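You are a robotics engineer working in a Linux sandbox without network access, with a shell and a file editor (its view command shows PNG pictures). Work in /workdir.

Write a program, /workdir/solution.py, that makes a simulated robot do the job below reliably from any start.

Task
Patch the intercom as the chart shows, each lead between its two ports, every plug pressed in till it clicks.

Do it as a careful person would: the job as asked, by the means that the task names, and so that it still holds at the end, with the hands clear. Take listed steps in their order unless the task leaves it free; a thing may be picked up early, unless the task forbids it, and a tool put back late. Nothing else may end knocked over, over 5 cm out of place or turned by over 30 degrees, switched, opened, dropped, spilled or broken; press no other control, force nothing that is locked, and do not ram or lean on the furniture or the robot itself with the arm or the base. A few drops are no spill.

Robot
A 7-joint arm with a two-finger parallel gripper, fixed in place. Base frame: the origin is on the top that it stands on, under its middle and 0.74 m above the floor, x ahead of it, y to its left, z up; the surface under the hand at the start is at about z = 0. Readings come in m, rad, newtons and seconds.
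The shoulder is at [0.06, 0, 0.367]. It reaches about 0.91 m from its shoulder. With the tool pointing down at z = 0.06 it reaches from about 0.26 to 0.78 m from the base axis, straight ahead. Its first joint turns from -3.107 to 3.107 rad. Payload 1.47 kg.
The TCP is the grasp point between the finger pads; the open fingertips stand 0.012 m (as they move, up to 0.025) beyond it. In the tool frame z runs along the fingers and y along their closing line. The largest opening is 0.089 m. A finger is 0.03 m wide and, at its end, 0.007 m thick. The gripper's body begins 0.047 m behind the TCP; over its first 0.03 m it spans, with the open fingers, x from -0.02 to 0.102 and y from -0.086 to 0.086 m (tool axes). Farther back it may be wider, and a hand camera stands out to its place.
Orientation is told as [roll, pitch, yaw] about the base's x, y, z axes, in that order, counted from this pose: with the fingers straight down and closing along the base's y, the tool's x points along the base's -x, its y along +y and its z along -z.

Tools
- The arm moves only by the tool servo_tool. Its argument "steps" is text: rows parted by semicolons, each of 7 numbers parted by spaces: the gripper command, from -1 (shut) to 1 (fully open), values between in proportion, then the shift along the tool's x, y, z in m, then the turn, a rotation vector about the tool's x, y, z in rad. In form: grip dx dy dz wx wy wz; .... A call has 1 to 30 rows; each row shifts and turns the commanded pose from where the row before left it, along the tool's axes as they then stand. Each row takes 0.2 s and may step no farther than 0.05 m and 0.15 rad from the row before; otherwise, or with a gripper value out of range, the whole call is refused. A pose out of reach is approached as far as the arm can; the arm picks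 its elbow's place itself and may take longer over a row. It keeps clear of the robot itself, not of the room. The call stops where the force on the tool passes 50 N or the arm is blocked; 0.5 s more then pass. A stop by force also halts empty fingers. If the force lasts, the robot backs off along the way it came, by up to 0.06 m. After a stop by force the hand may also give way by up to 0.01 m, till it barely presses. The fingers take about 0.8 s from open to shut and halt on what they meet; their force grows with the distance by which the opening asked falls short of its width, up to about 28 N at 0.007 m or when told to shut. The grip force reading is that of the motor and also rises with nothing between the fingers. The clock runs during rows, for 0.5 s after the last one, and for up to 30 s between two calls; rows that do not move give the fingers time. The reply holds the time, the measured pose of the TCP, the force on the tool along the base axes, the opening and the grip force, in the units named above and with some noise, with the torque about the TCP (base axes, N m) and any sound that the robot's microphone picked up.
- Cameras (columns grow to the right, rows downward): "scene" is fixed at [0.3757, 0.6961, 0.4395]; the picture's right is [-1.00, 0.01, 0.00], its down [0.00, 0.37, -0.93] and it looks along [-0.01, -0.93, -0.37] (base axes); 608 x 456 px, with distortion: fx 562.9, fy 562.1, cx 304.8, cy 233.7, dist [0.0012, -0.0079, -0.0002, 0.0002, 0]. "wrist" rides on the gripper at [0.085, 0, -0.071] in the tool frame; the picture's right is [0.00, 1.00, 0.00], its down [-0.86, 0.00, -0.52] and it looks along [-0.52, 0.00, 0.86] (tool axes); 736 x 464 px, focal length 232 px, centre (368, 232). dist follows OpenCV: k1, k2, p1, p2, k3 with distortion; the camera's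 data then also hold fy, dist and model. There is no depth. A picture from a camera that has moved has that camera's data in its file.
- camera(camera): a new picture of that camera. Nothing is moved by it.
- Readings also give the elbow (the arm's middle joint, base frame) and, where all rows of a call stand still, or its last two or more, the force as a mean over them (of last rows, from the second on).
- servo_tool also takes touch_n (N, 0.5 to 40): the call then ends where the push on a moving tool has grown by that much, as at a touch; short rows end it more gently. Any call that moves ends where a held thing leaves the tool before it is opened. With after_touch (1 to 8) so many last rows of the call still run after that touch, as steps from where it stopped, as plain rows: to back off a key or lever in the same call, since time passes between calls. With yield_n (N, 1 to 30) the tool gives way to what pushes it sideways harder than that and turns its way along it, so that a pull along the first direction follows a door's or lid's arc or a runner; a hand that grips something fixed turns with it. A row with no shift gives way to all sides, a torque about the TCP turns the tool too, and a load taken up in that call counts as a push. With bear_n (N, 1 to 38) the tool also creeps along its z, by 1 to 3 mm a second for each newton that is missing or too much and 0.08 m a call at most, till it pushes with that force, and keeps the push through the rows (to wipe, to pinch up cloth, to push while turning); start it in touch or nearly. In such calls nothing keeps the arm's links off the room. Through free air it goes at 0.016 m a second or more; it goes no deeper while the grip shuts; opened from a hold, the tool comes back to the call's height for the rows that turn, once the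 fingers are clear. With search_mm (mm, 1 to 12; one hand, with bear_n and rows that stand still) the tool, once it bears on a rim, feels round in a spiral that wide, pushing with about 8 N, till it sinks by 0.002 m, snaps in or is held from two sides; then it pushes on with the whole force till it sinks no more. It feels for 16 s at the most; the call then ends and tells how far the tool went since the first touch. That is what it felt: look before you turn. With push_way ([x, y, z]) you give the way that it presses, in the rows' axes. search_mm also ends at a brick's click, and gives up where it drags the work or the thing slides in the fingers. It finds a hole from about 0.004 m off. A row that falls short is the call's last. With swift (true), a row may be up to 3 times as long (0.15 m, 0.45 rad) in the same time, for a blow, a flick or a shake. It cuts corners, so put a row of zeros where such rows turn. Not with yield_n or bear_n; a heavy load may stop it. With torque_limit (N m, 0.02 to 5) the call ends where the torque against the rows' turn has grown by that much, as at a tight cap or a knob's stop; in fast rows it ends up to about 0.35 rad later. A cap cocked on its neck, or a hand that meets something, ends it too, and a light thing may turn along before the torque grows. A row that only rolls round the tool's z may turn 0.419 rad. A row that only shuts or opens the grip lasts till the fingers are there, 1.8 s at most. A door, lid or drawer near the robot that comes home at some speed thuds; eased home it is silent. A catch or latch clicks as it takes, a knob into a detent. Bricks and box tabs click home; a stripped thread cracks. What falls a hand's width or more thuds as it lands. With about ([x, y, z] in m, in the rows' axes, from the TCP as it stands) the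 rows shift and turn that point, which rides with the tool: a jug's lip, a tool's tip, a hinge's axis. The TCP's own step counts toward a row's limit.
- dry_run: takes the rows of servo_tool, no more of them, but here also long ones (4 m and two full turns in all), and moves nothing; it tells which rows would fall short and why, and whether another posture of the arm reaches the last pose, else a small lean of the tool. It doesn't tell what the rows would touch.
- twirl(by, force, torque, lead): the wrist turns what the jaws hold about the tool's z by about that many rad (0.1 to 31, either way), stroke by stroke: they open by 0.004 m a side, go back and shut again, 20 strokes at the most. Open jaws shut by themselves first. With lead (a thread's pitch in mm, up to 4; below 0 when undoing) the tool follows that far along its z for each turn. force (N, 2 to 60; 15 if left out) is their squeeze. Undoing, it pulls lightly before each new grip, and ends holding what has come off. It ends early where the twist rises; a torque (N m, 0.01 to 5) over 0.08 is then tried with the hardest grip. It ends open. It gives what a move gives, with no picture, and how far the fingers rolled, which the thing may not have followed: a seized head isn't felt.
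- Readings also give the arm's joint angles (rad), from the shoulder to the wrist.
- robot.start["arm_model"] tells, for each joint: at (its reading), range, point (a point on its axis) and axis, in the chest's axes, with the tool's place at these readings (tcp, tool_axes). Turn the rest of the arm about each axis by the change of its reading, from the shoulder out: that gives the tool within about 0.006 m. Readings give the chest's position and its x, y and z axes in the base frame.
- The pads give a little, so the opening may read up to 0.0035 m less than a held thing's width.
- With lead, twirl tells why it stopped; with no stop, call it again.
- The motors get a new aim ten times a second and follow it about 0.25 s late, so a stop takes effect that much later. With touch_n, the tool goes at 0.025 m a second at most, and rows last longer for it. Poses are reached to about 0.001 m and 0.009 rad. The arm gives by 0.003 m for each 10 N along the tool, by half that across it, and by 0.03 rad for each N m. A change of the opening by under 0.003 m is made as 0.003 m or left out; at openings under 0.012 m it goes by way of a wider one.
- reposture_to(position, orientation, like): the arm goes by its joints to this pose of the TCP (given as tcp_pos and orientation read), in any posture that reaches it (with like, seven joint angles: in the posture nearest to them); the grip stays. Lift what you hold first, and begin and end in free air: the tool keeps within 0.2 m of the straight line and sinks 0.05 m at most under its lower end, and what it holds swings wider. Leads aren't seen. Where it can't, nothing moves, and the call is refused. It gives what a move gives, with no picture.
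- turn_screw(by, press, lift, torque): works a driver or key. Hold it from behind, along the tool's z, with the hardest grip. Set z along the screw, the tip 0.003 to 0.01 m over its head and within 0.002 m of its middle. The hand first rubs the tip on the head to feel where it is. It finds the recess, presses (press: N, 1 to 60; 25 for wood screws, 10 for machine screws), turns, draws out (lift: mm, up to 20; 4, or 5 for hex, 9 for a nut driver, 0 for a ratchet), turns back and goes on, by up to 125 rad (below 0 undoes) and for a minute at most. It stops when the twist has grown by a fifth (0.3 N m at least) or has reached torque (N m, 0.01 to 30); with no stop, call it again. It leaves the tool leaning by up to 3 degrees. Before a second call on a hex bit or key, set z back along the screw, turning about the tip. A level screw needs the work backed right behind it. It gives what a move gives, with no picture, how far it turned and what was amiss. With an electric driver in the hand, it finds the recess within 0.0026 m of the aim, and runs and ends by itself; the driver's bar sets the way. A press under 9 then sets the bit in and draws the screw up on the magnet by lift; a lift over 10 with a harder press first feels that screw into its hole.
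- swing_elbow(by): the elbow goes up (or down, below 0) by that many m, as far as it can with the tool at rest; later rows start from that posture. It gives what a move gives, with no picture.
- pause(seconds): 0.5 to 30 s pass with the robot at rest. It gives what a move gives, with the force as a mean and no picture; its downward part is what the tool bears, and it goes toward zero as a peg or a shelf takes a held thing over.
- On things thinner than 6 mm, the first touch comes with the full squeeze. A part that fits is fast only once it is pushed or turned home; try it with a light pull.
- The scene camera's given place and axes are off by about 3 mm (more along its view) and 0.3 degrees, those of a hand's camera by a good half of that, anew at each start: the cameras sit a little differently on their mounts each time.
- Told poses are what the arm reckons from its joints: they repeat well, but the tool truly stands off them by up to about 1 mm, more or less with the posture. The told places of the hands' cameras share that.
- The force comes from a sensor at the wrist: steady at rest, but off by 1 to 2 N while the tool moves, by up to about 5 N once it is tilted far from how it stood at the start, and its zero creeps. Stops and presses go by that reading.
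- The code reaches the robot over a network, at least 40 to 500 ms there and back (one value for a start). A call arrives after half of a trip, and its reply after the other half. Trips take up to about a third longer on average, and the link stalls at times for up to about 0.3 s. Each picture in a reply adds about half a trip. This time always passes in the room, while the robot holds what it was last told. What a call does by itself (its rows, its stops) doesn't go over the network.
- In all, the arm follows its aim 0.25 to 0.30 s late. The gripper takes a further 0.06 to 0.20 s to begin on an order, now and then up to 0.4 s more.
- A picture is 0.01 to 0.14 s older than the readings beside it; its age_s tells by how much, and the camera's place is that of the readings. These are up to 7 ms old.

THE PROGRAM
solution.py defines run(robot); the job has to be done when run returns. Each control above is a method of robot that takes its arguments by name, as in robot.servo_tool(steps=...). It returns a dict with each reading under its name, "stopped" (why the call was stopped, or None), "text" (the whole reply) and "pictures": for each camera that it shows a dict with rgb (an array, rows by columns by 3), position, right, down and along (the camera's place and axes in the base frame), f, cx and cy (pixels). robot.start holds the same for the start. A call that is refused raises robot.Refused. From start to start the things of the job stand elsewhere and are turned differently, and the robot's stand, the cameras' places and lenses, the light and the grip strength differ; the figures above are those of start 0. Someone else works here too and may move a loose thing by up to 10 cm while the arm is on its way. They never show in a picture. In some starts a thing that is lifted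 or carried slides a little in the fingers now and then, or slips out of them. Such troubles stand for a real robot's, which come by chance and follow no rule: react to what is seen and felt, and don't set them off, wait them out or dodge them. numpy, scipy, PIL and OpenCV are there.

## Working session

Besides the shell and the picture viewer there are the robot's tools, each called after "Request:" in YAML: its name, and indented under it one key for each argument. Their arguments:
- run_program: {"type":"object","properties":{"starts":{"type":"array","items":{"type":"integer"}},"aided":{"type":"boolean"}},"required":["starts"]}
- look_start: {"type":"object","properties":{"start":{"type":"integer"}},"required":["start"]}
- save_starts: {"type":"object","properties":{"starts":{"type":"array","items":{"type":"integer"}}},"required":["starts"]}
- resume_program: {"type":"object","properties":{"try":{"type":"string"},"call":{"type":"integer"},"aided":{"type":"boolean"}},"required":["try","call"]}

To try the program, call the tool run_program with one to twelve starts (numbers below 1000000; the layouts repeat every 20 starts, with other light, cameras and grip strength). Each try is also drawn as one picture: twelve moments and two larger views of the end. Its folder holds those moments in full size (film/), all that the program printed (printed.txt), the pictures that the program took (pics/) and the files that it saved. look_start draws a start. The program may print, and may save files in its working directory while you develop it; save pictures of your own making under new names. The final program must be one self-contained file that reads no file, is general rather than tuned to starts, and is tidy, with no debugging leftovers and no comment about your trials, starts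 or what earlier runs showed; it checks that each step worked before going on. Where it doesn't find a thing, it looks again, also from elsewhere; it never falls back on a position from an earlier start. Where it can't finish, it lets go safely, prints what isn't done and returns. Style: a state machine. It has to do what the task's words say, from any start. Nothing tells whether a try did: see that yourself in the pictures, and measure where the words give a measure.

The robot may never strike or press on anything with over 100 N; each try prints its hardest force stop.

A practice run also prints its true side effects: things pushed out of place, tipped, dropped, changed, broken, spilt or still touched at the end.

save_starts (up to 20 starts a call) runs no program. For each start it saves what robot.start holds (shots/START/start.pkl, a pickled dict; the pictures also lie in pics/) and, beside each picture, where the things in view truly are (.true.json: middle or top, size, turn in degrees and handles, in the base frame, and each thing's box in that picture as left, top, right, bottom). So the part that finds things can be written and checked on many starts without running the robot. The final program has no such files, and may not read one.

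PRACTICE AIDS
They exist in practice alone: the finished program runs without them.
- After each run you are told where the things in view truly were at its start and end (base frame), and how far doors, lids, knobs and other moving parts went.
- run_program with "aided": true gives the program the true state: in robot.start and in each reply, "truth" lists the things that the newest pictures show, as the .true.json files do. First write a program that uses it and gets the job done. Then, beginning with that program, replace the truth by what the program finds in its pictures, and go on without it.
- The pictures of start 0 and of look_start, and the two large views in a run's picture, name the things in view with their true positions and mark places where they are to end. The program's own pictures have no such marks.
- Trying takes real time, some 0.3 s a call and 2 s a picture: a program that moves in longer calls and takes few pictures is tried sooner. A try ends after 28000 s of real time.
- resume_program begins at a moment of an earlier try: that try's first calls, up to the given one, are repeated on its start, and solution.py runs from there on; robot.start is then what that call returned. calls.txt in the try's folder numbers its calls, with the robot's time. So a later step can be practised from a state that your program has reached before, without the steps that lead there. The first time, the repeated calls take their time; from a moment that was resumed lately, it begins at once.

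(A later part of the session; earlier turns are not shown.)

```bash
cd /workdir && cat src/f_plugs.py src/h_moves.py; cat dev/dbg.py
```

```text
# ------------------------------------------------------------------------------------ plugs and cables

NOSE_LENGTH = 0.014
BODY_MIDDLE = -0.0125
BODY_HALF = np.array([0.008, 0.007, 0.0125])
CABLE_RADIUS = 0.0022
PIVOT_BEHIND, PIVOT_ABOVE = 0.019, 0.003


class Plug:
    """A plug's pose: the origin is where its nose leaves the body, z along the nose, x across the wide side."""

    def __init__(self, origin, axes):
        self.origin, self.axes, self.nose = origin, axes, axes[:, 2]
        self.middle, self.tip = origin + BODY_MIDDLE * self.nose, origin + NOSE_LENGTH * self.nose
        self.block = Block(origin - 0.0105 * self.nose, axes, [0.008, 0.007, 0.0245])

    def carried(self, position, axes):
        """The plug that is at this pose in a tool frame."""
        return Plug(position + axes @ self.origin, axes @ self.axes)


class Grip:
    """How a plug sits in the fingers: the point (x, z) of the tool about which it turns, its slant off the fingers
    toward the camera, whether they span its wide side, and to which side (1 or -1) it slanted when it was taken."""

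    def __init__(self, pivot, slant, wide, side):
        self.pivot, self.slant, self.wide, self.side = np.asarray(pivot, float), slant, wide, side

    def plug(self):
        """The plug in the tool frame."""
        front, across, nose = turn([0, self.slant, 0]).T
        origin = np.array([self.pivot[0], 0, self.pivot[1]]) + PIVOT_BEHIND * nose - self.side * PIVOT_ABOVE * front
        return Plug(origin, np.column_stack([across, -front, nose] if self.wide else [front, across, nose]))

    def at(self, slant):
        return Grip(self.pivot, slant, self.wide, self.side)

    def lip(self, side):
        """The edge of the nose's tip toward the camera (1) or away from it (-1), in the tool frame."""
        return self.plug().tip + side * (0.004 if self.wide else 0.0058) * turn([0, self.slant, 0])[:, 0]

    def moved(self, by):
        """The grip with the plug shifted by a vector of the tool frame."""
        return Grip(self.pivot + by[::2], self.slant, self.wide, self.side)

    def slid(self, along):
        return self.moved(along * self.plug().nose)


def cloud_with(held):
    """The hand's points and margins together with those of a plug in it."""
    points, margins = hand_cloud(0.016)
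    return np.vstack([points, held.block.corners()]), np.append(margins, np.zeros(8))


def nose_axes(yaw, rise, roll):
    """Axes of plugs whose noses head toward `yaw`; with no rise and no roll they lie on a wide face."""
    lying = np.array([[0, 0, 1.0], [1, 0, 0], [0, 1, 0]])
    return Rotation.from_euler("ZYX", np.column_stack([yaw, -rise, roll])).as_matrix() @ lying


def lying_axes(yaw):
    return nose_axes([yaw], np.zeros(1), [0])[0]


class Patch:
    """The pixels of a view round a spot: their rays, how far they are of one colour, and what they count for."""

    def __init__(self, view, colour, spot, cell, visible):
        sight = unit(spot - view.position)
        across = unit(np.cross(sight, view.axes[:, 0]))
        disc = grid(*[np.arange(-0.034, 0.0341, cell)] * 2)
        points = spot + disc[np.linalg.norm(disc, axis=1) < 0.034] @ np.array([across, np.cross(sight, across)])
        value, coloured = (view.sample(image, points[None])[0] for image in (view.colour[colour], view.coloured))
        weight = visible(view, points) * (1 - (coloured - value))
        kept = weight > 0.05
        self.camera, self.rays = view.position, unit(points[kept] - view.position).astype(np.float32)
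        self.value, self.weight = value[kept], weight[kept].astype(np.float32)
        self.area, self.blur = (100 * cell) ** 2, float(max(cell, 2.0 * view.project(spot)[1] / view.f))

    def cover(self, middles, axes):
        """For each pose of a plug, how far its coloured parts and its bare nose cover each pixel."""
        offset = self.camera - (middles - BODY_MIDDLE * axes[:, :, 2])
        ways = axes.transpose(2, 0, 1)
        way, moment = ((rows.astype(np.float32) @ self.rays.T) for rows in (ways, np.cross(ways, offset)))
        (x, y, z), slope = np.abs(way), 1 / np.sqrt(1.0001 - way ** 2)

        def part(width, height, back, front, rounding):
            middle, half = (back + front) / 2, (front - back) / 2 - rounding
            width, height = width - rounding, height - rounding
            gaps = (np.abs(moment[0] + middle * way[1]) - height * z - half * y,
                    np.abs(moment[1] - middle * way[0]) - width * z - half * x,
                    np.abs(moment[2]) - width * y - height * x)
            return ramp(rounding - np.maximum.reduce([gap * scale for gap, scale in zip(gaps, slope)]), self.blur)

        body = part(0.008, 0.007, -0.025, 0, 0.002)
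        tail = np.maximum(part(0.0036, 0.0036, -0.035, -0.02, 0.0036), part(0.002, 0.002, -0.041, -0.02, 0.002))
        nose = part(0.0058, 0.004, 0, 0.014, 0.0005)
        nose = nose * np.where((offset * ways[2]).sum(1)[:, None] > 0, np.float32(1), 1 - body)
        return np.maximum(body, tail) * (1 - nose), nose

    def gain(self, middles, axes):
        """How much better a plug at each pose explains the pixels than none does, in square centimetres."""
        coloured, nose = self.cover(middles, axes)
        return (coloured @ (self.weight * (2 * self.value - 1)) - 0.5 * nose @ (self.weight * self.value)) * self.area

    def misses(self, plug):
        return (self.cover(plug.middle[None], plug.axes[None])[0][0] - self.value) * np.sqrt(self.weight)

    def support(self, plug):
        """The area of the plug that is in sight, and the gain from it."""
        pose = plug.middle[None], plug.axes[None]
        return self.cover(*pose)[0][0] @ self.weight * self.area, self.gain(*pose)[0]


def refined(misses, start, steps):
    """Least squares from `start` over the values that have a step; the cost and the values."""
    moves = np.diag(steps)[np.flatnonzero(steps)]
    fit = least_squares(lambda change: misses(start + (change - 10) @ moves).astype(float), np.full(len(moves), 10.0),
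                        diff_step=0.01, max_nfev=15)
    return fit.cost, start + (fit.x - 10) @ moves


def plug_spots(views, colour, site):
    """Points at which the views show something of this colour as thick as a plug, the likeliest first."""
    depths = [cv2.distanceTransform(np.uint8(view.colour[colour] * view.clear > 0.5), cv2.DIST_L2, 5) for view in views]
    lifts, trials, lows = np.arange(0.007, 0.09, 0.003), [], []
    for view, depth in zip(views, depths):
        pixels = np.argwhere((depth > 1.9) & (depth >= cv2.dilate(depth, np.ones((7, 7)))))[:, ::-1]
        rays = unit(view.rays(pixels))
        reach = site.first_hit(view.position, rays)
        thick = depth[pixels[:, 1], pixels[:, 0]] / view.f * reach * (rays @ view.axes[:, 2])
        kept = (rays[:, 2] < -0.2) & (thick > 0.004)
        kept &= np.all([block.entry(view.position, rays) > reach for block in site.chart_blocks()[:1] + site.seated_blocks(colour)], 0)
        along = reach[kept, None] + lifts / rays[kept, 2:]
        trials.append((view.position + along[..., None] * rays[kept, None]).reshape(-1, 3))
        lows.append(np.tile(lifts, kept.sum()))
    points, score = np.vstack(trials), -3.0 * np.concatenate(lows)
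    if not len(points):
        return []
    for view, depth in zip(views, depths):
        own, any_colour, clear, thick = (view.pick(image, points) for image in (view.colour[colour], view.coloured, view.clear, depth))
        thick = thick * view.project(points)[1] / view.f
        known = clear * (1 - (any_colour - own)) * (1 - site.hidden(view.position, points, 0.008))
        score += known * (np.clip(thick / 0.003 - 1.1, -1.1, 1.2) - 2 * ramp(thick - 0.013, 0.004))
    for block in site.seated_blocks(colour):
        score[block.distance(points) < 0.006] = -1
    spots = []
    while len(spots) < 5 and score.max() > 0.15:
        spots.append(points[np.argmax(score)])
        score[np.linalg.norm(points - spots[-1], axis=1) < 0.014] = -1
    return spots


def fit_plug(views, colour, spot, site, taken):
    """The plug round a spot whose outline suits the views best, or None; `taken` are blocks of other plugs."""
    outline = np.vstack([grid(*[(-h, h) for h in BODY_HALF]), grid((-.0058, .0058), (-.004, .004), [0.0265])])
    hollows = np.vstack([box.ports for box in site.boxes]) - 0.007 * UP

    def visible(view, points):
        rays = unit(points - view.position)
        free = np.all([np.isinf(block.entry(view.position, rays)) for block in taken], 0)
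        return view.pick(view.clear, points) * free * ~site.hidden(view.position, points, 0.012)

    def sunk(middles, axes):
        points = middles[:, None] + outline @ axes.transpose(0, 2, 1)
        height = np.minimum.reduce([points[..., 2]] + [box.distance(points) for box in site.boxes])
        tips = middles + (NOSE_LENGTH - BODY_MIDDLE) * axes[:, :, 2]
        in_port = np.linalg.norm(tips[:, None] - hollows, axis=-1).min(1) < 0.007
        height[in_port & (axes[:, 2, 2] < -0.9), 8:] = 0
        return np.maximum(-height - 0.0005, 0)

    def score(rows):
        middles, axes = rows[:, :3], nose_axes(*rows[:, 3:].T)
        return sum(patch.gain(middles, axes) for patch in rough) - 150 * sunk(middles, axes).sum(1)

    def plug_at(row):
        axes = nose_axes(*row[3:, None])[0]
        return Plug(row[:3] - BODY_MIDDLE * axes[:, 2], axes)

    def misses(row):
        plug = plug_at(row)
        return np.concatenate([patch.misses(plug) for patch in fine] + [3000 * sunk(plug.middle[None], plug.axes[None])[0]])

    rough = [Patch(view, colour, spot, 0.002, visible) for view in views]
    turns = grid(np.radians(np.arange(0, 360, 20)), np.radians([-85, -65, -45, -20, 0, 25, 55]), np.radians([0, 45]))
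    first = best_of(score, np.hstack([np.tile(spot, (len(turns), 1)), turns]), [.003, .003, .002, .2, .2, .3], 7, 150)
    end_for_end = best_of(score, first[0] * [1, 1, 1, 1, -1, 1] + [0, 0, 0, np.pi, 0, 0], [.004, .004, .003, .25, .25, .3], 7, 150)
    guess, gain = max(first, end_for_end, key=lambda found: found[1])
    if gain < 4:
        return None
    fine = [Patch(view, colour, guess[:3], 0.0009, visible) for view in views]
    fits = [refined(misses, guess + [0, 0, 0, 0, 0, roll], [.001, .001, .001, .05, .05, .1]) for roll in (0, np.pi / 2)]
    if abs(guess[4]) < 0.3 and guess[2] < 0.013:
        cost, row = refined(misses, np.array([*guess[:2], BODY_HALF[1], guess[3], 0, 0]), [.001, .001, 0, .05, 0, 0])
        fits.append((cost - 6 * len(views), row))
    plug = plug_at(min(fits, key=lambda fit: fit[0])[1])
    areas, gains = np.array([patch.support(plug) for patch in fine]).T
    return plug if (areas > 2.5).sum() >= 2 and gains.sum() > 0.62 * areas.sum() else None


def find_plugs(views, colour, site, near):
    """The loose plugs of this colour that the views show round a point."""
    plugs, taken = [], site.seated_blocks(colour)
    for spot in plug_spots(views, colour, site):
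        if len(taken) < 2 and np.linalg.norm(spot - near) < 0.08 and all(block.distance(spot) > 0.003 for block in taken):
            plug = fit_plug(views, colour, spot, site, taken)
            if plug:
                plugs.append(plug)
                taken.append(plug.block)
    return plugs


def fit_held(view, colour, grips):
    """The one of the grips at which a view shows the held plug's colour end at its nose; None if it shows no such edge."""
    contrast = []
    for grip in grips:
        side = -1 if grip.slant < -0.9 else 1
        face = grid([side * BODY_HALF[int(grip.wide)]], (-0.003, 0, 0.003), np.arange(-0.0055, 0.006, 0.001))
        points = view.tcp + (grip.plug().origin + face @ turn([0, grip.slant, 0]).T) @ view.tool.T
        contrast.append(-2 * np.mean(view.sample(view.colour[colour], points[None])[0] * np.sign(face[:, 2])))
    return grips[np.argmax(contrast)] if max(contrast) > 0.4 else None


def plug_seen(views, colour, site, moved, starts, share=0.05):
    """Of the plugs moved(small lengths), the one that suits the views best; None unless it explains a share of its area."""
    def visible(view, points):
        return view.pick(view.clear, points) * ~site.hidden(view.position, points, 0.012)

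    def misses(lengths):
        return np.concatenate([patch.misses(moved(lengths)) for patch in patches] + [lengths / 0.003])

    patches = [Patch(view, colour, moved(starts[0]).middle, 0.0009, visible) for view in views]
    plug = moved(min((refined(misses, start, [0.001] * len(start)) for start in starts), key=lambda fit: fit[0])[1])
    area, gain = np.sum([patch.support(plug) for patch in patches], 0)
    return plug if gain >= share * area else None


def clutter(views, site, plugs, around, reach, top):
    """By colour, the points round a place at which the views show leads besides the given plugs.

    What a pixel shows is put as low as the views allow, so that their rays do not meet in empty air."""
    steps = np.arange(-reach, reach, 0.003)
    points = around * [1, 1, 0] + grid(steps, steps, np.arange(0.002, top, 0.003))
    kept = np.all([block.distance(points) > 0 for block in site.opaque()] + [site.chart_blocks()[0].distance(points) > 0.008], 0)
    points, denials = points[kept], np.zeros(kept.sum(), int)
    for view in views:
        empty = view.pick(view.clear * (cv2.dilate(view.coloured, np.ones((3, 3))) < 0.45), points) > 0
        empty[empty] = ~site.hidden(view.position, points[empty], 0.002)
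        kept = denials + empty <= len(views) // 6
        points, denials = points[kept], (denials + empty)[kept]
    shown = np.array([[view.pick(cv2.dilate(view.colour[name], np.ones((3, 3))), points) > 0.45 for name in COLOURS] for view in views])
    shown &= np.array([(view.pick(view.clear, points) > 0) & ~site.hidden(view.position, points, 0.002) for view in views])[:, None]
    lift = np.minimum.reduce([points[:, 2]] + [box.distance(points) for box in site.boxes])
    fresh, label = [np.ones(view.grey.shape, np.uint8) for view in views], np.full(len(points), -1)
    for view, image in zip(views, fresh):
        for plug in plugs:
            view.blank(image, plug.block)
    screened = (lift < 0.0045) & np.any([plug.block.distance(points) < 0.01 for plug in plugs], 0)
    for low, high in ((0, 0.0045), (0.0045, 0.015), (0.015, 0.03), (0.03, top)):
        votes = sum(seen * view.pick(image, points) for seen, view, image in zip(shown, views, fresh))
        found = (lift > low) & (lift <= high) & (votes.max(0) - 3 * denials >= 2 - screened)
        label[found] = votes.argmax(0)[found]
        for view, image in zip(views, fresh):
            for pixel in np.round(view.project(points[found])[0]).astype(int).tolist():
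                cv2.circle(image, pixel, 3, 0, -1)
    return {name: points[label == index] for index, name in enumerate(COLOURS)}


def along_cable(plug, points):
    """Points spaced along a plug's cable, each with the length of cable up to the plug and the way there."""
< truncated lines 273-289 >
...apart / width, 0, 1)[seen]
    return found


# ---------------------------------------------------------------------------------- moving and looking

SNAG_FORCE = 5
TUG_FORCE = 3
TAUT_HEIGHT = 0.235


class Pilot:
    """Takes the hand about the site and takes pictures there."""

    def __init__(self, robot):
        self.arm = Arm(robot)
        self.site = Site(self.arm.chain)
        self.mount, self.white = np.zeros(6), None
        self.views = collections.deque(maxlen=8)
        self.shrugs = 0

    def picture(self):
        view = self.arm.picture()
        view.remount(self.mount)
        if self.white is not None:
            view.sort_colours(self.white)
            if self.arm.grip > -1:
                self.views.append(view)
        return view

    def straighten(self, cloud):
        """Brings the elbow back on top, where it has wandered and the hand has room to sway."""
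        arm, site = self.arm, self.site
        good, angles = site.reachable(*stacked([arm.aim]), 0.01)
        if good[0] and 0.35 < np.abs(angles[0] - arm.angles).max() < 4 and site.swing_is_clear([arm.angles, angles[0]], cloud, None):
            arm.reposture(arm.aim, angles[0])

    def has_room(self, pose, opening, height):
        """Whether the empty hand fits at a pose and from there straight up to a height."""
        poses = stacked(at_height(pose, level) for level in np.linspace(pose[0][2], max(height, pose[0][2]), 4))
        return self.site.clearance(*poses, hand_cloud(opening)).min() > 0 and self.site.reachable(*poses, -0.05)[0].all()

    def spread(self, height):
        """Opens the jaws as wide as there is room for on the way up to a height; cables then slide off the pads' ledges."""
        arm = self.arm
        arm.jaws(next((opening for opening in (FULL_OPENING, 0.07, 0.05) if self.has_room(arm.aim, opening, height)), LOOKING_OPENING))

    def slacken(self, origin, by):
        """Lowers the hand again on its way up from a pose."""
        arm = self.arm
        low = at_height(arm.aim, max(arm.position[2] - by, origin[0][2]))
        arm.shift(-0.002 * UP)
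        arm.follow([low], step=0.005, touch_n=2 * TUG_FORCE)

    def shrug(self, origin, side, height):
        """Dips the side of the hand on which a cable hangs, and draws back from under it."""
        arm = self.arm
        self.shrugs += 1
        self.slacken(origin, 0.03)
        for scale in (1, 0.6, 0.3):
            pose = at_height(origin, arm.aim[0][2])[0] - 0.06 * scale * side, turn(0.45 * scale * np.cross(UP, side)) @ origin[1]
            if self.has_room(pose, LOOKING_OPENING, height):
                arm.set_jaws(LOOKING_OPENING)
                arm.follow([pose], step=0.005, touch_n=TUG_FORCE)
                break
        if arm.position[2] > origin[0][2] + 0.04:
            self.spread(height)

    def make_room(self):
        """Moves the hand a little toward the middle of its reach, for an arm that cannot go on up; true if it moved."""
        arm, before = self.arm, self.arm.position
        out = (before - arm.chain.foot) * [1, 1, 0]
        shifts = [np.copysign(0.03, 0.45 - np.linalg.norm(out)) * heading(bearing(out) + angle) for angle in (0, 0.6, -0.6, 1.1, -1.1)]
        room = self.site.clearance(*stacked((before + shift, arm.axes) for shift in shifts), hand_cloud(round(arm.opening, 2)))
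        if room.max() > -0.004:
            arm.shift(shifts[np.argmax(np.minimum(room, 0))], step=0.005, touch_n=TUG_FORCE)
        return np.linalg.norm(arm.position - before) > 0.005

    def climb(self, height):
        """Takes the empty hand up to a height, feeling for a cable that has caught on it and shrugging that off; true if it got there."""
        arm, shrugs, caught_at = self.arm, 0, -1
        arm.shift(0.003 * UP)
        origin, idle_torque = arm.aim, arm.torque
        for _ in range(14):
            tug = TUG_FORCE + min(0.5 * shrugs, 1.5)
            if height - arm.aim[0][2] < 0.003 or arm.follow([at_height(arm.aim, height)], step=0.005, touch_n=tug):
                return True
            if not arm.felt_something() and self.make_room():
                continue
            again, caught_at = abs(arm.position[2] - caught_at) < 0.012, arm.position[2]
            if again:
                self.shrug(origin, heading(bearing(np.cross(arm.torque - idle_torque, UP)) + 2.4 * max(shrugs - 1, 0)), height)
                shrugs += 1
            else:
                self.slacken(origin, 0.012)
        return False

    def travel(self, goal):
        """Takes the empty hand up out of the cables and by the joints to a pose; true if it got there."""
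        arm = self.arm
        levels = self.site.levels(arm.aim, hand_cloud(LOOKING_OPENING), LOOPS)
        if len(levels) and levels[0] > arm.aim[0][2]:
            self.climb(levels[0] + 0.01)
        if abs(arm.opening - LOOKING_OPENING) > 0.005 and self.site.boxes:
            arm.jaws(LOOKING_OPENING)
        plan = self.site.swing(arm.angles, goal, LOOPS) or self.site.swing(arm.angles, goal, CABLES)
        if plan is None or not arm.swing(*plan):
            return False
        return np.linalg.norm(arm.aim[0] - goal[0]) < 0.004 or arm.follow([goal], step=0.02)

    def carry(self, way, goal, cloud):
        """Takes what is held slowly along a way and down to a pose; true if it got there."""
        arm = self.arm
        for first in range(0, len(way), 14):
            if not arm.follow(way[first:first + 14], touch_n=SNAG_FORCE):
                return False
            self.straighten(cloud)
        return arm.follow([goal], touch_n=SNAG_FORCE)

    def retreat(self, way):
        """Goes back to the beginning of a way from where the hand has stopped on it."""
        arm = self.arm
        here = np.argmin([np.linalg.norm(position - arm.position) + 0.1 * np.linalg.norm(turn_between(axes, arm.axes)) for position, axes in way])
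        arm.follow(way[:max(here, 1)][::-1], touch_n=2 * SNAG_FORCE)

    def look(self, target, distance, half_size, **wishes):
        """A picture of a target from the best place that the hand gets to, or None."""
        for goal in itertools.islice(self.site.viewpoints(target, distance, half_size, self.arm.aim, **wishes), 12):
            if self.travel(goal):
                return self.picture()
        return None

    def look_round(self, target, count, earlier=(), half_size=0.035, distance=0.22):
        """Pictures of a target from different sides."""
        views = []
        for _ in range(count):
            view = self.look(target, distance, half_size, earlier=[view.position for view in [*earlier, *views]])
            views += [view] * (view is not None)
        return views

    def overview(self, bearings):
        """Pictures of the table from high up all round the robot."""
        arm = self.arm
        for angle in np.radians(sorted(bearings, reverse=bool(arm.position[1] > 0))):
            if self.travel((arm.chain.foot + 0.40 * heading(angle) + 0.36 * UP, pointing_down(angle, -0.35))):
                yield self.picture()




# ---- dev hooks
import pickle,time,traceback
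np.set_printoptions(precision=3,suppress=True,linewidth=200)
LOG=open('log.txt','w',buffering=1)
G={'n':0,'truth':[],'calls':0,'state':''}
def log(*a): print(*a,file=LOG)
def tplugs(col):
    out=[]
    for t in G['truth'] or []:
        if t['name']==col+' plug':
            y=np.radians(t['yaw']-90); ti=np.radians(t['tilt'])
            for s in (1,-1):
                n=s*np.sin(ti)*heading(y)-np.cos(ti)*UP
                out.append((np.array(t['centre'])+0.0105*n,n))
    return out
class Spy:
    def __init__(s,r): G['aided']='truth' in r.start and PEEK; s.r=r; s.start=r.start; s.Refused=r.Refused
    def __getattr__(s,name):
        def f(**k):
            G['calls']+=1
            try: r=getattr(s.r,name)(**k)
            except s.r.Refused as e: G['calls']-=1; log('      REFUSED',name,str(e)[:200]); raise
            if name=='camera': G['pic']=r; G['truth']=r.get('truth')
            elif name!='dry_run':
                o={a:b for a,b in k.items() if a in('touch_n','bear_n','search_mm')}
                log(f"      #{G['calls']} {name[:6]} t{r['time']:.0f} n{k.get('steps','').count(';')+1}",o or '',np.array(r['tcp_pos']),'F',np.round(r['wrist_force'],1),'w',r['gripper_width'],'J',round(r['joint angles'][2],1),round(r['joint angles'][4],1),round(r['joint angles'][6],1),(r['stopped'] or '')[:110],r.get('heard') or '')
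                if r.get('heard'): G.setdefault('heard',[]).append(str(r['heard'])[:5])
            return r
        return f
_pic=Pilot.picture
def pic(self):
    v=_pic(self); r=G['pic']; d=dict(r['pictures']['wrist']); d['read']={k:x for k,x in self.arm.reply.items() if k not in('pictures','truth')}
    d.update(truth=r.get('truth'),mount=self.mount,white=self.white,boxes=[b.pose for b in self.site.boxes],chart=self.site.chart,seated=dict(self.site.seated),colour=self.colour)
    name=f"{G['n']:03d}_{G['state']}_{self.colour}"; pickle.dump(d,open(name+'.pkl','wb')); G['n']+=1; log('      pic',name); return v
Pilot.picture=pic
_fp=find_plugs
def find_plugs(views,colour,site,near):
    P=_fp(views,colour,site,near); T=tplugs(colour)
    if not P: log('   no plug near',near,'truth',[(o.round(3),n.round(2)) for o,n in T[::2]])
    for p in P:
        e=''
        if T: o,n=min(T,key=lambda t:np.linalg.norm(t[0]-p.origin)+.02*np.linalg.norm(t[1]-p.nose)); e=f"err {((p.origin-o)*1000).round(1)} {np.degrees(np.arccos(np.clip(n@p.nose,-1,1))):.0f}deg"
        log('   plug',p.middle,'nose',p.nose.round(2),'x.up',round(p.axes[2,0],2),e)
    return P
_fp_held=fit_held
def fit_held(view,colour,grips):
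    g=_fp_held(view,colour,grips); T=tplugs(colour); e=''; grip=grips[len(grips)//2]
    if T:
        pl=grip.plug().carried(view.tcp,view.tool)
        o,n=min(T,key=lambda t:np.linalg.norm(t[0]-pl.origin)+.05*np.linalg.norm(t[1]-pl.nose)); o=(o-view.tcp)@view.tool; n=n@view.tool
        e=f"true pv {((o-.019*n+.003*grip.side*np.array([n[2],0,-n[0]]))*1000).round(1)} sl {np.arctan2(n[0],n[2]):.2f} tiperr {((grip.plug().tip-o-.014*n)*1000).round(1)}"
    log('   held',(grip.pivot*1000).round(1),round(grip.slant,2),'seen',None if g is None else f'{(g.pivot*1000).round(1)} {g.slant:.2f}',e); return g
_ss=standing_plug
def standing_plug(views,colour,site,key,share=.05):
    r=_ss(views,colour,site,key,share); log('   standing',key,share,None if r is None else f'{(r.tip-seated_plug(site,key).tip)[2]*1000:.1f} tilt {np.degrees(np.arccos(-r.nose[2])):.0f}'); return r
_st=Job.still_there
def st(self,plug):
    r=_st(self,plug); log('   still',r); return r
Job.still_there=st
_pg=plug_grasps
def plug_grasps(*a):
    r=_pg(*a); b=sorted(r,key=lambda o:o[0])[:2]; log('   grasps',len(r),[(round(float(c),2),round(float(g.grip.slant),2),(g.grip.pivot*1000).round(0).tolist(),float(g.opening),g.grip.wide) for c,g in b]); return r
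_sg=cable_grasps
def cable_grasps(*a):
    r=_sg(*a); b=sorted(r,key=lambda o:o[0])[:2]; log('   cable',len(r),[(round(float(c),2),round(g.trailing,3)) for c,g in b]); return r
_rt=Site.carriage
def rt(self,start,goal,*a,**k):
    r=_rt(self,start,goal,*a,**k)
    if r is None: log('      no route',start[0],goal[0],round(float(yaw_of(goal[1])),2))
    return r
Site.carriage=rt
_sw=Site.swing
def sw(self,start,goal,above):
    r=_sw(self,start,goal,above)
    if r is None: log('      no route (swing)',start,goal[0],round(float(yaw_of(goal[1])),2))
    return r
Site.swing=sw
_tw=Job.turn_on_wall
def tw(self,place,goal,idle):
    log('   wall',place.spot,'grip',(self.grip.pivot*1000).round(1),round(self.grip.slant,2),'goal',goal); _tw(self,place,goal,idle); log('   turned',round(self.grip.slant,2))
    if G.get('aided'): v=self.picture(); fit_held(v,self.colour,[self.grip])
Job.turn_on_wall=tw
_sh=Pilot.shrug
def sh(self,origin,side,height):
    log('   SHRUG side(tool)',(side@self.arm.axes).round(1),'T',(self.arm.torque@self.arm.axes).round(2)); G.setdefault('heard',[]).append('shrug')
    if G['heard'][-2:]!=['shrug']*2: self.picture()
    _sh(self,origin,side,height)
Pilot.shrug=sh
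SHORT=dict(FIND_BOXES='B',MEASURE_BOXES='M',READ_CHART='C',CHOOSE='',FIND_PLUG='f',FIND_CABLE='c',GRASP='g',MOVE_LEAD='m',STAND_UP='s',BRING='b',PRESS='p',SWEEP='w',SHOVE='V',RELEASE='R',PUT_DOWN='d',INSPECT='I',FEEL_LID='l',DEEPEN='D',UNPLUG='U')
def work(self):
    state=State.FIND_BOXES; trace=''; t0=time.time()
    if RESUME is not None:
        d=pickle.loads(bytes.fromhex(RESUME)); state=State[d.pop('state')]; s=d.pop('site'); self.arm.grip=d.pop('jaw')
        self.site.boxes=[Box(p,n) for p,n in zip(s[0],('room','exchange'))]; self.site.chart,self.site.seated=s[1:]
        g=d.pop('grip'); self.grip=g and Grip(*g); self.__dict__.update(d)
    try:
      while state is not State.DONE:
        self.visits[state]+=1; self.rounds[state]+=1; G['state']=state.name.lower()
        log(f"== {state.name} {self.colour} {self.port} call {G['calls']} t {self.arm.reply['time']:.0f} real {time.time()-t0:.0f}")
        d={k:getattr(self,k) for k in('mount','white','wiring','one_way','unplugged','last_seen','attempts','colour','port','seating_axes')}
        d.update(state=state.name,jaw=self.arm.grip,site=([b.pose for b in self.site.boxes],self.site.chart,dict(self.site.seated)),grip=self.grip and (self.grip.pivot,self.grip.slant,self.grip.wide,self.grip.side))
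        pickle.dump(d,open(f"state_{G['calls']:04d}.st",'wb'))
        if state in(State.FIND_PLUG,State.UNPLUG): trace+=' '+self.colour[0].upper()+str(self.port[0])+':'
        trace+=SHORT.get(state.name,'?')
        if time.time()-t0>LIMIT or len(self.site.seated)>=STOP_AT and state is State.CHOOSE and STOP_AT<10: break
        state=getattr(self,state.name.lower())()
    except Exception: print(traceback.format_exc()[-900:])
    print(trace.replace('fgssblwpR','+'),'| seated',len(self.site.seated),f"t {self.arm.reply['time']:.0f} real {time.time()-t0:.0f}",collections.Counter(G.get('heard',[])))
Job.work=work
_run=run
def run(robot): Job(Spy(robot)).work()
SHORT['FIRM']='F'; SHORT['RECHECK']='K'
_mr=Pilot.make_room
def mr(self):
    r=_mr(self); log('   MAKEROOM',r,self.arm.position,self.arm.angles); G.setdefault('heard',[]).append('room'); return r
Pilot.make_room=mr
_bo=Job.bear_on
def bo(self,pose,regardless):
    c=self.arm.clicks; r=_bo(self,pose,regardless); a=self.arm
    key=sorted(self.site.seated.keys()-self.firmed)[0]; e=''; dz=(a.position[2]-pose[0][2])*1000; F=a.force.round(0)
    if G.get('aided'):
        self.picture(); port=self.port_point(key)
        e=[(round((t['centre'][2]-port[2]-.012)*1000),t['tilt']) for t in G['truth'] if t['name'].endswith(' plug') and np.linalg.norm((t['centre']-port)[:2])<.008]
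    log('   FIRM',key,r,'dz %.1f'%dz,F,'yaw %.2f lean %.2f'%(wrap(yaw_of(pose[1])-self.site.boxes[0].pose[2]),np.arccos(-pose[1][2,2])),'click' if a.clicks>c else '',e)
    if r is None or not -.003<r<.001: G.setdefault('heard',[]).append('badfirm')
    return r
Job.bear_on=bo
```

```bash
cd /workdir && PEEK=1 sh dev/mk.sh 3000 10 dev/s300a.st && tail -n 24 src/f_plugs.py && grep -n "def standing_plug" -A16 src/*.py && sed -n 300,382p src/i_job.py && ls runs | tail -5
```

```text
def along_cable(plug, points):
    """Points spaced along a plug's cable, each with the length of cable up to the plug and the way there."""
    nodes = np.vstack([plug.origin - 0.035 * plug.nose, points[np.unique(np.round(points / 0.011), axis=0, return_index=True)[1]]])
    gaps = np.linalg.norm(nodes[:, None] - nodes, axis=-1)
    costs, before = dijkstra(gaps + 30 * np.maximum(gaps - 0.018, 0), indices=0, return_predecessors=True)
    lengths = np.zeros(len(nodes))
    for index in np.argsort(costs)[1:]:
        lengths[index] = lengths[before[index]] + gaps[index, before[index]]
        yield nodes[index], lengths[index], nodes[before[index]] - nodes[index]


def busy(views, site, points, width):
    """How much of any lead shows round each point in the latest view that sees it; one half where none does."""
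    found = np.full(len(points), 0.5)
    for view in views:
        distance = cv2.distanceTransform(np.uint8(view.coloured < 0.5), cv2.DIST_L2, 3)
        seen = (view.pick(view.clear, points) > 0) & ~site.hidden(view.position, points, 0.004)
        apart = view.pick(distance, points) * view.project(points)[1] / view.f
        found[seen] = np.clip(1 - apart / width, 0, 1)[seen]
    return found


src/g_plans.py:169:def standing_plug(views, colour, site, key, share=0.05):
src/g_plans.py-170-    """The plug that the views show standing in a port, however high and tilted; None if they show none."""
src/g_plans.py-171-    home = seated_plug(site, key)
src/g_plans.py-172-    throat = home.origin + 0.005 * home.nose
src/g_plans.py-173-
src/g_plans.py-174-    def moved(lengths):
src/g_plans.py-175-        tilt = turn(np.cross(UP, lengths) / 0.02)
src/g_plans.py-176-        return Plug(throat + tilt @ (home.origin - throat + lengths[2] * UP), tilt @ home.axes)
src/g_plans.py-177-
src/g_plans.py-178-    return plug_seen(views, colour, site, moved, np.outer((0, 0.005), UP), share) if views else None
src/g_plans.py-179-
src/g_plans.py-180-
src/g_plans.py-181-def shoulder_presses(site, key, cables):
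src/g_plans.py-182-    """Poses at which an edge of the shut fingertips lies on a shoulder of a plug that is home, each with its cost.
src/g_plans.py-183-
src/g_plans.py-184-    Best is a corner that is free of cables, with the camera away from the other box and the hand not leaning over the plug."""
src/g_plans.py-185-    box, plug, without = site.boxes[key[0]], seated_plug(site, key), copy.copy(site)
        self.lay(self.load, self.taken.trailing, whole_lead=self.rounds[State.UNPLUG] > 0)
        return State.FIND_PLUG if self.rounds[State.MOVE_LEAD] + self.rounds[State.UNPLUG] < 2 else State.CHOOSE

    # ---- with something in the fingers

    def way_to(self, goals, cloud, trailing=0.0):
        """The number of the first goal to which what is held can be carried, and the way; higher after a snag."""
        arm, anchor = self.arm, self.anchor()
        tether = None if anchor is None else (anchor + 0.04 * UP, CABLE_LENGTH + 0.01 - 1.1 * trailing)
        extra_height = 0.7 * trailing + 0.04 * (self.snags[self.colour] % 3)
        for above in (CABLES,) if anchor is None else (CABLES, None):
            for index, goal in enumerate(goals):
                way = self.site.carriage(arm.aim, goal, cloud, arm.angles[6], tether, extra_height, above)
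                if way is not None:
                    return index, way
        return None, None

    def carry_to(self, goals):
        """Takes the held plug to one of the goals, going back and trying anew where its lead catches; that goal's number or None."""
        cloud = cloud_with(self.grip.plug())
        for _ in range(2):
            index, way = self.way_to(goals, cloud)
            if way is None or self.carry(way, goals[index], cloud):
                return index
            if not self.holding():
                break
            self.snags[self.colour] += 1
            self.retreat(way)
        return None

    def lay(self, held, trailing=0.0, whole_lead=False):
        """Lays down what the fingers hold, given as a plug in the tool frame, and lets go of it.

        A pinched cable's plug is `trailing` far off. A whole lead is lifted clear and taken well away from the boxes."""
        arm, site, anchor, cloud = self.arm, self.site, self.anchor(), cloud_with(held)
        now, slack = held.carried(arm.position, arm.axes), CABLE_LENGTH - 0.035 - trailing
        if anchor is not None:
            cable = anchor, slack, slack + 0.01
        else:
            cable = (site.between_boxes(), 0.36, 1) if whole_lead else (now.middle - 0.12 * now.nose, 0.16, 1)
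        places = resting_places(site, self.views, now, trailing, self.port_point(), *cable, self.laid[self.colour])
        goals = laying_poses(site, held, trailing, places)
        index, way = self.way_to(goals, cloud, 0.25 if whole_lead else trailing)
        if way is not None and not self.carry(way, goals[index], cloud):
            self.snags[self.colour] += 1
        if arm.opening > 0.001:
            drops = np.arange(0.002, 0.4, 0.002)
            free = site.clearance(*stacked((arm.aim[0] - drop * UP, arm.aim[1]) for drop in drops), cloud) > -0.001
            arm.shift(-0.002 * np.argmin(free) * UP, step=0.004, touch_n=3)
        now = held.carried(arm.position, arm.axes)
        self.last_seen[self.colour] = [now.middle + 0.8 * trailing * now.nose]
        self.laid[self.colour] += self.last_seen[self.colour]
        self.let_go()

    def let_go(self):
        """Opens the fingers and rises till no cable can still hang on the hand unfelt."""
        arm, anchor = self.arm, self.anchor()
        arm.jaws(max(arm.opening + 0.008, 0.022))
        if self.climb(TAUT_HEIGHT) and self.colour in self.open_ports().values():
            spare = 0 if anchor is None else (CABLE_LENGTH + 0.03) ** 2 - np.sum((arm.position - anchor)[:2] ** 2)
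            heights = np.arange(0.075 + np.sqrt(max(spare, 0)), TAUT_HEIGHT, -0.03)
            height = next((height for height in heights if self.has_room(arm.aim, LOOKING_OPENING, height)), TAUT_HEIGHT)
            self.spread(height)
            self.climb(height)

    def stand_up(self):
        """Turns the plug upright in the fingers by pushing its nose against a wall of a box."""
        arm, site, grip = self.arm, self.site, self.grip
        by_faces = arm.opening < 0.017
        grip.wide = arm.opening > 0.015 if by_faces else grip.wide
        slants = [slant for slant, _ in seatings(site, self.port, grip)]
        if not slants or not self.holding():
            return State.PUT_DOWN
        if min(abs(grip.slant - slant) for slant in slants) < 0.08 and abs(grip.slant) < abs(slants[0]) + 0.15:
            return State.BRING if by_faces else State.PUT_DOWN
        if self.rounds[State.STAND_UP] > 4:
            return State.PUT_DOWN
        goal = min(slants, key=lambda slant: abs(slant) + 0.1 * abs(slant - grip.slant))
        places = list(itertools.islice(pivots(site, self.views, grip, goal, arm.aim, self.port, self.anchor(), self.touched), 5))
        index = self.carry_to([(position + 0.03 * UP, axes) for position, axes in (place.pose(grip, -0.01) for place in places)])
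        if index is None or not self.holding():
            return State.PUT_DOWN
        place, idle = places[index], arm.rest()
048_start305
049_start300
050_start300
051_start300
052_start305
```

Request:
resume_program:
  try: "040_start300"
  call: 100
  aided: true

```text
start 300: the program ran to its end; ended at 462 s after 143 calls; force stops 0; side effects: none; picture: runs/053_start300/film.png
truly, at the start (base frame, m): red patch lead middle [0.39, 0.085, 0.003]; red plug middle [0.29, 0.147, 0.007], turned -111.0 degrees; red plug middle [0.275, 0.107, 0.007], turned -111.0 degrees; blue patch lead middle [0.176, -0.455, 0.004]; blue plug middle [0.113, -0.355, 0.007], turned -136.0 degrees; blue plug middle [0.082, -0.387, 0.007], turned -140.0 degrees; yellow patch lead middle [0.501, -0.109, 0.003]; yellow plug middle [0.466, -0.034, 0.007], turned -144.0 degrees; yellow plug middle [0.432, -0.059, 0.007], turned -144.0 degrees; green patch lead middle [0.067, -0.379, 0.003]; green plug middle [0.001, -0.283, 0.007], turned -135.0 degrees; green plug middle [-0.029, -0.312, 0.007], turned -135.0 degrees; orange patch lead middle [0.583, -0.032, 0.003]; orange plug middle [0.556, 0.077, 0.007], turned -165.0 degrees; orange plug middle [0.515, 0.066, 0.007], turned -165.0 degrees; patch chart middle [0.5, -0.3, 0.133], turned -135.0 degrees
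truly, at the end (base frame, m): red patch lead middle [0.39, 0.085, 0.003]; red plug middle [0.275, 0.107, 0.007], turned -111.0 degrees; blue patch lead middle [0.139, -0.3, 0.05]; blue plug middle [0.142, -0.212, 0.042], turned 46.0 degrees; blue plug middle [0.012, -0.328, 0.007], turned -98.0 degrees; yellow patch lead middle [0.501, -0.109, 0.003]; yellow plug middle [0.466, -0.034, 0.007], turned -144.0 degrees; yellow plug middle [0.432, -0.059, 0.007], turned -144.0 degrees; green patch lead middle [0.066, -0.379, 0.003]; green plug middle [0.001, -0.283, 0.007], turned -135.0 degrees; green plug middle [-0.032, -0.313, 0.007], turned -136.0 degrees; orange patch lead middle [0.583, -0.032, 0.003]; orange plug middle [0.556, 0.077, 0.007], turned -165.0 degrees; orange plug middle [0.515, 0.066, 0.007], turned -165.0 degrees; patch chart middle [0.5, -0.3, 0.133], turned -135.0 degrees
solution.py:2056: RuntimeWarning: divide by zero encountered in scalar divide
  self.last_seen[colour] = [(port + (spot - port) * min(1, 0.26 / np.linalg.norm(spot - port))) * [1, 1, 0]
IFFFFFFK B0:fgsblwlwpRIFFI | seated 1 t 462 real 331 Counter({'badfirm': 6, 'pop': 1, 'snap': 1})
```

```bash
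cd /workdir && grep -E "==|standing|still|FIRM|plug " runs/053_start300/log.txt | head -70; grep -n "min(1, 0.26" src/*.py
```

```text
== INSPECT None None call 0 t 178 real 0
   standing (0, 4) 0.05 4.9 tilt 14
== FIRM None None call 10 t 192 real 11
   FIRM (0, 4) None dz 13.9 [-0.  0.  0.] yaw 2.36 lean 0.00  [(6, 12)]
== FIRM None (0, 4) call 18 t 213 real 35
   FIRM (0, 4) -0.007185565206741837 dz -7.2 [ 3. -0.  3.] yaw -2.36 lean 0.15  [(5, 16)]
== FIRM None (0, 4) call 27 t 239 real 58
   FIRM (0, 4) None dz 15.0 [ 0.  0. -1.] yaw 2.36 lean 0.15  [(6, 14)]
== FIRM None (0, 4) call 34 t 260 real 81
   FIRM (0, 4) 0.0031525202143276865 dz 3.2 [0. 0. 4.] yaw -2.36 lean 0.30  [(4, 11)]
== FIRM None (0, 4) call 43 t 285 real 103
   FIRM (0, 4) 0.0025000000000000022 dz 2.5 [0. 1. 3.] yaw 2.36 lean 0.00  [(3, 10)]
== FIRM None (0, 4) call 52 t 311 real 139
   FIRM (0, 4) 0.002714434793258169 dz 2.7 [0. 0. 2.] yaw -2.36 lean 0.15  [(3, 8)]
== RECHECK None (0, 4) call 61 t 337 real 164
   standing (0, 4) 0.05 2.4 tilt 7
== CHOOSE None (0, 4) call 72 t 348 real 173
== FIND_PLUG blue (0, 4) call 72 t 348 real 173
   standing (0, 4) 0.3 2.6 tilt 7
== GRASP blue (0, 4) call 80 t 355 real 183
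   still True
== STAND_UP blue (0, 4) call 86 t 369 real 199
== BRING blue (0, 4) call 86 t 369 real 199
== FEEL_LID blue (0, 4) call 88 t 374 real 212
== SWEEP blue (0, 4) call 92 t 380 real 226
== FEEL_LID blue (0, 4) call 94 t 382 real 230
== SWEEP blue (0, 4) call 98 t 388 real 243
== PRESS blue (0, 4) call 100 t 391 real 246
== RELEASE blue (0, 4) call 103 t 399 real 258
== CHOOSE blue (0, 4) call 108 t 410 real 271
== INSPECT blue (0, 4) call 108 t 410 real 271
   standing (0, 4) 0.05 -1.8 tilt 2
== FIRM blue (0, 4) call 119 t 425 real 289
   FIRM (0, 4) -0.0002999999999999947 dz -0.3 [-0.  0.  3.] yaw 2.36 lean 0.00  [(0, 1)]
== FIRM blue (0, 4) call 127 t 448 real 321
== INSPECT blue (0, 4) call 127 t 448 real 321
   standing (0, 4) 0.05 -1.2 tilt 2
src/i_job.py:549:        self.last_seen[colour] = [(port + (spot - port) * min(1, 0.26 / np.linalg.norm(spot - port))) * [1, 1, 0]
```

```bash
cd /workdir && python - <<'E'
p='src/i_job.py'; s=open(p).read()
s=s.replace("(spot - port) * min(1, 0.26 / np.linalg.norm(spot - port)))","(spot - port) * 0.26 / max(np.linalg.norm(spot - port), 0.26))")
open(p,'w').write(s)
E
sh dev/build.sh && python - <<'E'
import ast,re,collections
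s=open('/workdir/solution.py').read(); t=ast.parse(s)
defs=set()
for n in ast.walk(t):
    if isinstance(n,(ast.FunctionDef,ast.ClassDef)): defs.add(n.name)
for n in t.body:
    if isinstance(n,ast.Assign):
        for x in ast.walk(n.targets[0]):
            if isinstance(x,ast.Name): defs.add(x.id)
    if isinstance(n,(ast.Import,ast.ImportFrom)):
        for a in n.names: defs.add(a.asname or a.name)
for n in ast.walk(t):
    if isinstance(n,ast.Attribute) and isinstance(n.ctx,ast.Store): defs.add(n.attr)
for d in sorted(defs):
    c=len(re.findall(r'\b'+d+r'\b',s))
    if c<2 and d.upper() not in s: print('unused?',d)
print(len(s.splitlines()), max(map(len,s.splitlines())))
print([l for l in s.splitlines() if re.search(r'print\(|open\(|pickle|truth|TODO|start \d|trial',l)])
E
python -m pyflakes solution.py 2>&1 | head; md5sum solution.py; rm -rf src_v9; cp -r src src_v9; cp solution.py solution_v9_clean.py; head -60 solution.py; cat src/b_hand.py
```

```text
unused? ndimage
unused? run
2155 146
['        trials = guesses[random.choice(elite, count)] + spread * random.normal(size=(count, len(spread)))', '        guesses = np.vstack([guesses[elite], trials])', '        values = np.concatenate([values[elite], score(trials)])', '    lifts, trials, lows = np.arange(0.007, 0.09, 0.003), [], []', '        trials.append((view.position + along[..., None] * rays[kept, None]).reshape(-1, 3))', '    points, score = np.vstack(trials), -3.0 * np.concatenate(lows)', '    def reopen(self, key):', '        self.reopen(key)', '                self.reopen(key)', '            self.reopen(key)', '        print(f"Not done: the {colour} lead is not in port {port + 1} (from the left) of the {job.site.boxes[box].name} box.")', '        print("Not done: the boxes or the chart could not be made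 out, so nothing was patched.")']
python3.13: No module named pyflakes
c7de8984daebb225baf4ba1d95720ebf  solution.py
"""Patches the intercom as its chart shows.

The wrist camera finds the two port boxes and reads the chart. Each plug is then located from
several views, gripped from above, stood upright in the fingers against a wall of a box, and pressed
into its port till it clicks. Lengths are in metres, angles in radians.
"""
import collections
import copy
import enum
import functools
import itertools

import cv2
import numpy as np
from scipy import ndimage
from scipy.optimize import least_squares, linear_sum_assignment
from scipy.sparse.csgraph import dijkstra
from scipy.spatial.transform import Rotation

UP = np.array([0.0, 0.0, 1.0])
TOOL_AT_ZERO = np.diag([-1.0, 1.0, -1.0])


# ---------------------------------------------------------------------------------------- geometry

def unit(v):
    v = np.asarray(v, float)
    return v / np.maximum(np.linalg.norm(v, axis=-1, keepdims=True), 1e-12)


def turn(vector):
    return Rotation.from_rotvec(vector).as_matrix()


def turn_between(a, b):
    """Rotation vector, in the axes of a, that takes the orientation a to b."""
    return Rotation.from_matrix(a.T @ b).as_rotvec()


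def heading(angle):
    return np.array([np.cos(angle), np.sin(angle), 0.0])


def bearing(v):
    return float(np.arctan2(v[1], v[0]))


def wrap(angle):
    return (angle + np.pi) % (2 * np.pi) - np.pi


def grid(*axes):
    return np.array(list(itertools.product(*axes)), float)


def tool_axes(nose, back, slant):
    """Tool orientation whose fingers stand `slant` off a plug's nose, the camera on the side `back`."""
    z = np.cos(slant) * nose - np.sin(slant) * back
    x = np.sin(slant) * nose + np.cos(slant) * back
    return np.column_stack([x, np.cross(z, x), z])
# ------------------------------------------------------------------------------------ hand and arm

FULL_OPENING = 0.089
FINGER_HALF_WIDTH, FINGER_THICKNESS = 0.015, 0.007
FINGER_REACH, SHUT_REACH = 0.025, 0.0243


def hand_parts(opening):
    """The hand as convex pieces in the tool frame: six of the fingers, then body, cap and camera."""
    inner = opening / 2
    joint_y = inner + 0.026
    joint_z = np.sqrt(0.055 ** 2 - (joint_y - 0.035) ** 2) - 0.091
    tip = joint_z + 0.061

    def prism(outline):
        return np.array([[side * x, y, z] for x, y, z in outline for side in (-1, 1)])

    finger = [
        prism([(.015, inner, tip), (.015, inner + .007, tip), (.016, inner + .009, tip - .02),
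               (.016, inner + .012, tip - .045), (.016, inner, tip - .045)]),
        prism([(.012, inner + .004, tip - .036), (.012, inner + .018, tip - .036), (.01, joint_y + .008, joint_z + .004),
               (.01, joint_y + .008, joint_z - .006), (.012, inner + .004, joint_z - .006)]),
        prism([(.01, joint_y + .008, joint_z + .004), (.008, joint_y + .02, joint_z - .012), (.008, .048, -.085),
               (.012, .012, -.08), (.012, inner + .004, joint_z)])]
    body = np.array([[sx * x, sy * y, z] for x, y, z in [(.024, .044, -.045), (.032, .046, -.09), (.036, .036, -.15)]
                     for sx in (-1, 1) for sy in (-1, 1)])
    cap = grid((-.059, -.036), (-.02, .02), (-.078, -.122))
    camera = np.array([[x, y, z] for x, z in [(.099, -.063), (.113, -.085), (.085, -.102), (.072, -.079)]
                       for y in (-.016, .016)])
    return finger + [part * [1, -1, 1] for part in finger] + [body, cap, camera]


@functools.lru_cache
def hand_cloud(opening):
    """Points all over the hand and the wrist, and how far each is to keep from things."""
    points, margins = [], []
    for index, part in enumerate(hand_parts(opening)):
        finger_end = index in (0, 3)
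        cell = 0.008 if finger_end else 0.014
        spread = np.array([a + (b - a) * t for a, b in itertools.combinations(part, 2) for t in np.linspace(0, 1, 9)])
        spread = np.vstack([part, spread[np.unique(np.round(spread / cell), axis=0, return_index=True)[1]]])
        points.append(spread)
        margins.append(np.full(len(spread), 0.002 if finger_end else 0.006))
    points.append(grid([0], [0], np.arange(-0.29, -0.15, 0.02)))
    margins.append(np.full(len(points[-1]), 0.052))
    return np.vstack(points), np.concatenate(margins)


class Chain:
    """The arm's joints: which poses it reaches with the elbow on top, and at which angles."""

    def __init__(self, start):
        model, chest = start["arm_model"], np.array(start["chest axes"], float)
        self.at, self.limits = np.array(model["at"], float), np.array(model["range"], float)
        self.points = np.array(model["point"]) @ chest + start["chest position"]
        self.tcp = np.array(model["tcp"]) @ chest + start["chest position"]
        self.axes = unit(np.array(model["axis"]) @ chest)
        self.tool = Rotation.from_matrix((np.array(model["tool_axes"]) @ chest).T).as_matrix()
        self.foot = self.points[0] * [1, 1, 0]

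    def forward(self, angles):
        """TCP, tool axes, joint points and joint axes for rows of joint angles."""
        rotation, shift = np.tile(np.eye(3), (len(angles), 1, 1)), np.zeros((len(angles), 3))
        points, axes = [], []
        for point, axis, angle in zip(self.points, self.axes, (angles - self.at).T):
            points.append(rotation @ point + shift)
            axes.append(rotation @ axis)
            rotation = rotation @ turn(angle[:, None] * axis)
            shift = points[-1] - rotation @ point
        return rotation @ self.tcp + shift, rotation @ self.tool, np.stack(points, 1), np.stack(axes, 1)

    def roll(self, positions, tools):
        """Roughly the last joint's angle at poses."""
        out = positions - 0.25 * tools[..., 2] - self.foot
        return wrap(np.arctan2(out[..., 1], out[..., 0]) - yaw_of(tools))

    def inverse(self, positions, tools):
        """Joint angles for poses, how far these stay inside their limits, and the joints' places."""
        out, free = positions - 0.25 * tools[:, :, 2] - self.foot, [0, 1, 3, 4, 5, 6]
        angles = np.tile([0, 0.4, 0, 2.2, 0, 0.9, 0], (len(positions), 1))
        angles[:, 0], angles[:, 6] = np.arctan2(out[:, 1], out[:, 0]), self.roll(positions, tools)
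        for _ in range(40):
            tcp, tool, points, axes = self.forward(angles)
            error = np.hstack([positions - tcp, 0.3 * Rotation.from_matrix(tools @ tool.transpose(0, 2, 1)).as_rotvec()])
            if np.abs(error).max() < 2e-4:
                break
            rates = np.concatenate([np.cross(axes, tcp[:, None] - points), 0.3 * axes], -1)[:, free]
            step = np.linalg.solve(rates @ rates.transpose(0, 2, 1) + 1e-4 * np.eye(6), rates @ error[..., None])[..., 0]
            angles[:, free] += step / np.maximum(1, np.abs(step).max(1, keepdims=True) / 0.3)
        angles[:, 6] = wrap(angles[:, 6])
        _, shoulder, _, elbow, forearm, wrist, flange = angles.T
        room = np.column_stack([angles - self.limits[:, 0], self.limits[:, 1] - angles, shoulder + 0.75, elbow - 0.55,
                                2.2 - np.abs(forearm), wrist - 0.05, 3.7 - np.abs(forearm + flange)])
        return angles, np.where(np.abs(error).max(1) < 2e-3, room.min(1), -1.0), points


class Arm:
    """The robot's controls, the pose that it was last told, and the sounds heard so far."""

    def __init__(self, robot):
        self.robot, self.chain, self.grip = robot, Chain(robot.start), 1.0
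        self.clicks = self.pops = 0
        self.note(robot.start)
        self.aim = self.position, self.axes

    def note(self, reply):
        self.reply, self.position = reply, np.array(reply["tcp_pos"], float)
        self.axes = Rotation.from_euler("xyz", reply["orientation"]).as_matrix() @ TOOL_AT_ZERO
        self.opening, self.force = reply["gripper_width"], np.array(reply["wrist_force"], float)
        self.angles, self.torque = np.array(reply["joint angles"], float), np.array(reply["torque"], float)
        heard = str(reply.get("heard"))
        self.clicks += "snap" in heard or "click" in heard
        self.pops += "pop" in heard

    def rows(self, poses, step, swivel):
        """Rows from the aim through the poses, each with the pose at which it ends."""
        (position, axes), rows = self.aim, []
        for goal, goal_axes in poses:
            shift, twist = goal - position, turn_between(axes, goal_axes)
            count = int(np.ceil(max(np.linalg.norm(shift) / step, np.linalg.norm(twist) / swivel, 1) - 1e-6))
            for _ in range(count):
                row = [self.grip, *(shift / count @ axes), *(twist / count)]
                position, axes = position + shift / count, axes @ turn(twist / count)
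                rows.append((" ".join(f"{value:.6f}" for value in row), (position, axes)))
        return rows

    def follow(self, poses, step=0.03, swivel=0.065, **options):
        """Goes through the poses; true if nothing stopped it."""
        rows = self.rows(poses, step, swivel)
        for first in range(0, len(rows), 30):
            part = rows[first:first + 30]
            self.note(self.robot.servo_tool(steps="; ".join(text for text, _ in part), **options))
            self.aim = part[-1][1]
            give = 0.006 + 0.002 * np.linalg.norm(self.force)
            astray = np.linalg.norm(self.position - self.aim[0]) > give or np.linalg.norm(turn_between(self.axes, self.aim[1])) > 0.08
            if self.reply["stopped"] or astray or "bear_n" in options:
                self.aim = self.position, self.axes
                return False
        return True

    def shift(self, by, **options):
        return self.follow([(self.aim[0] + by, self.aim[1])], **options)

    def rest(self):
        """Stands still, so that the force is read as a mean; that force."""
        self.follow([self.aim] * 3)
        return self.force

    def felt_something(self):
        """Whether the last move was ended by a force or by the loss of what was held."""
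        return any(word in (self.reply["stopped"] or "") for word in ("force", "left", "blocked"))

    def set_jaws(self, opening):
        """The opening for the moves to come."""
        self.grip = float(np.clip(2 * opening / FULL_OPENING - 1, -1, 1))

    def jaws(self, opening):
        self.set_jaws(opening)
        return self.follow([self.aim])

    def bear_down(self, force, **options):
        """Creeps straight down till it pushes with a force."""
        self.follow([self.aim] * (3 if options else 10), bear_n=force, push_way=(-UP @ self.aim[1]).tolist(), **options)

    def reposture(self, pose, like):
        """Goes by the joints to a pose, in the posture nearest to the given one."""
        orientation = Rotation.from_matrix(pose[1] @ TOOL_AT_ZERO).as_euler("xyz")
        try:
            self.note(self.robot.reposture_to(position=pose[0].tolist(), orientation=orientation.tolist(),
                                              like=np.clip(like, *self.chain.limits.T).tolist()))
        except self.robot.Refused:
            return False
        self.aim = self.position, self.axes
        return not self.reply["stopped"]

    def swing(self, postures, pose):
        """Goes by the joints through postures, of which the last is given more exactly as a pose."""
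        stops = np.vstack([np.linspace(a, b, 2 + int(abs(b[0] - a[0]) / 0.9))[1:] for a, b in zip([self.angles, *postures], postures)])
        poses = list(zip(*self.chain.forward(stops)[:2]))
        return all(self.reposture(*stop) for stop in zip(poses[:-1] + [pose], stops))

    def picture(self):
        reply = self.robot.camera(camera="wrist")
        if "tcp_pos" in reply:
            self.note(reply)
        return View(reply["pictures"]["wrist"], self.position, self.axes, self.opening)
```

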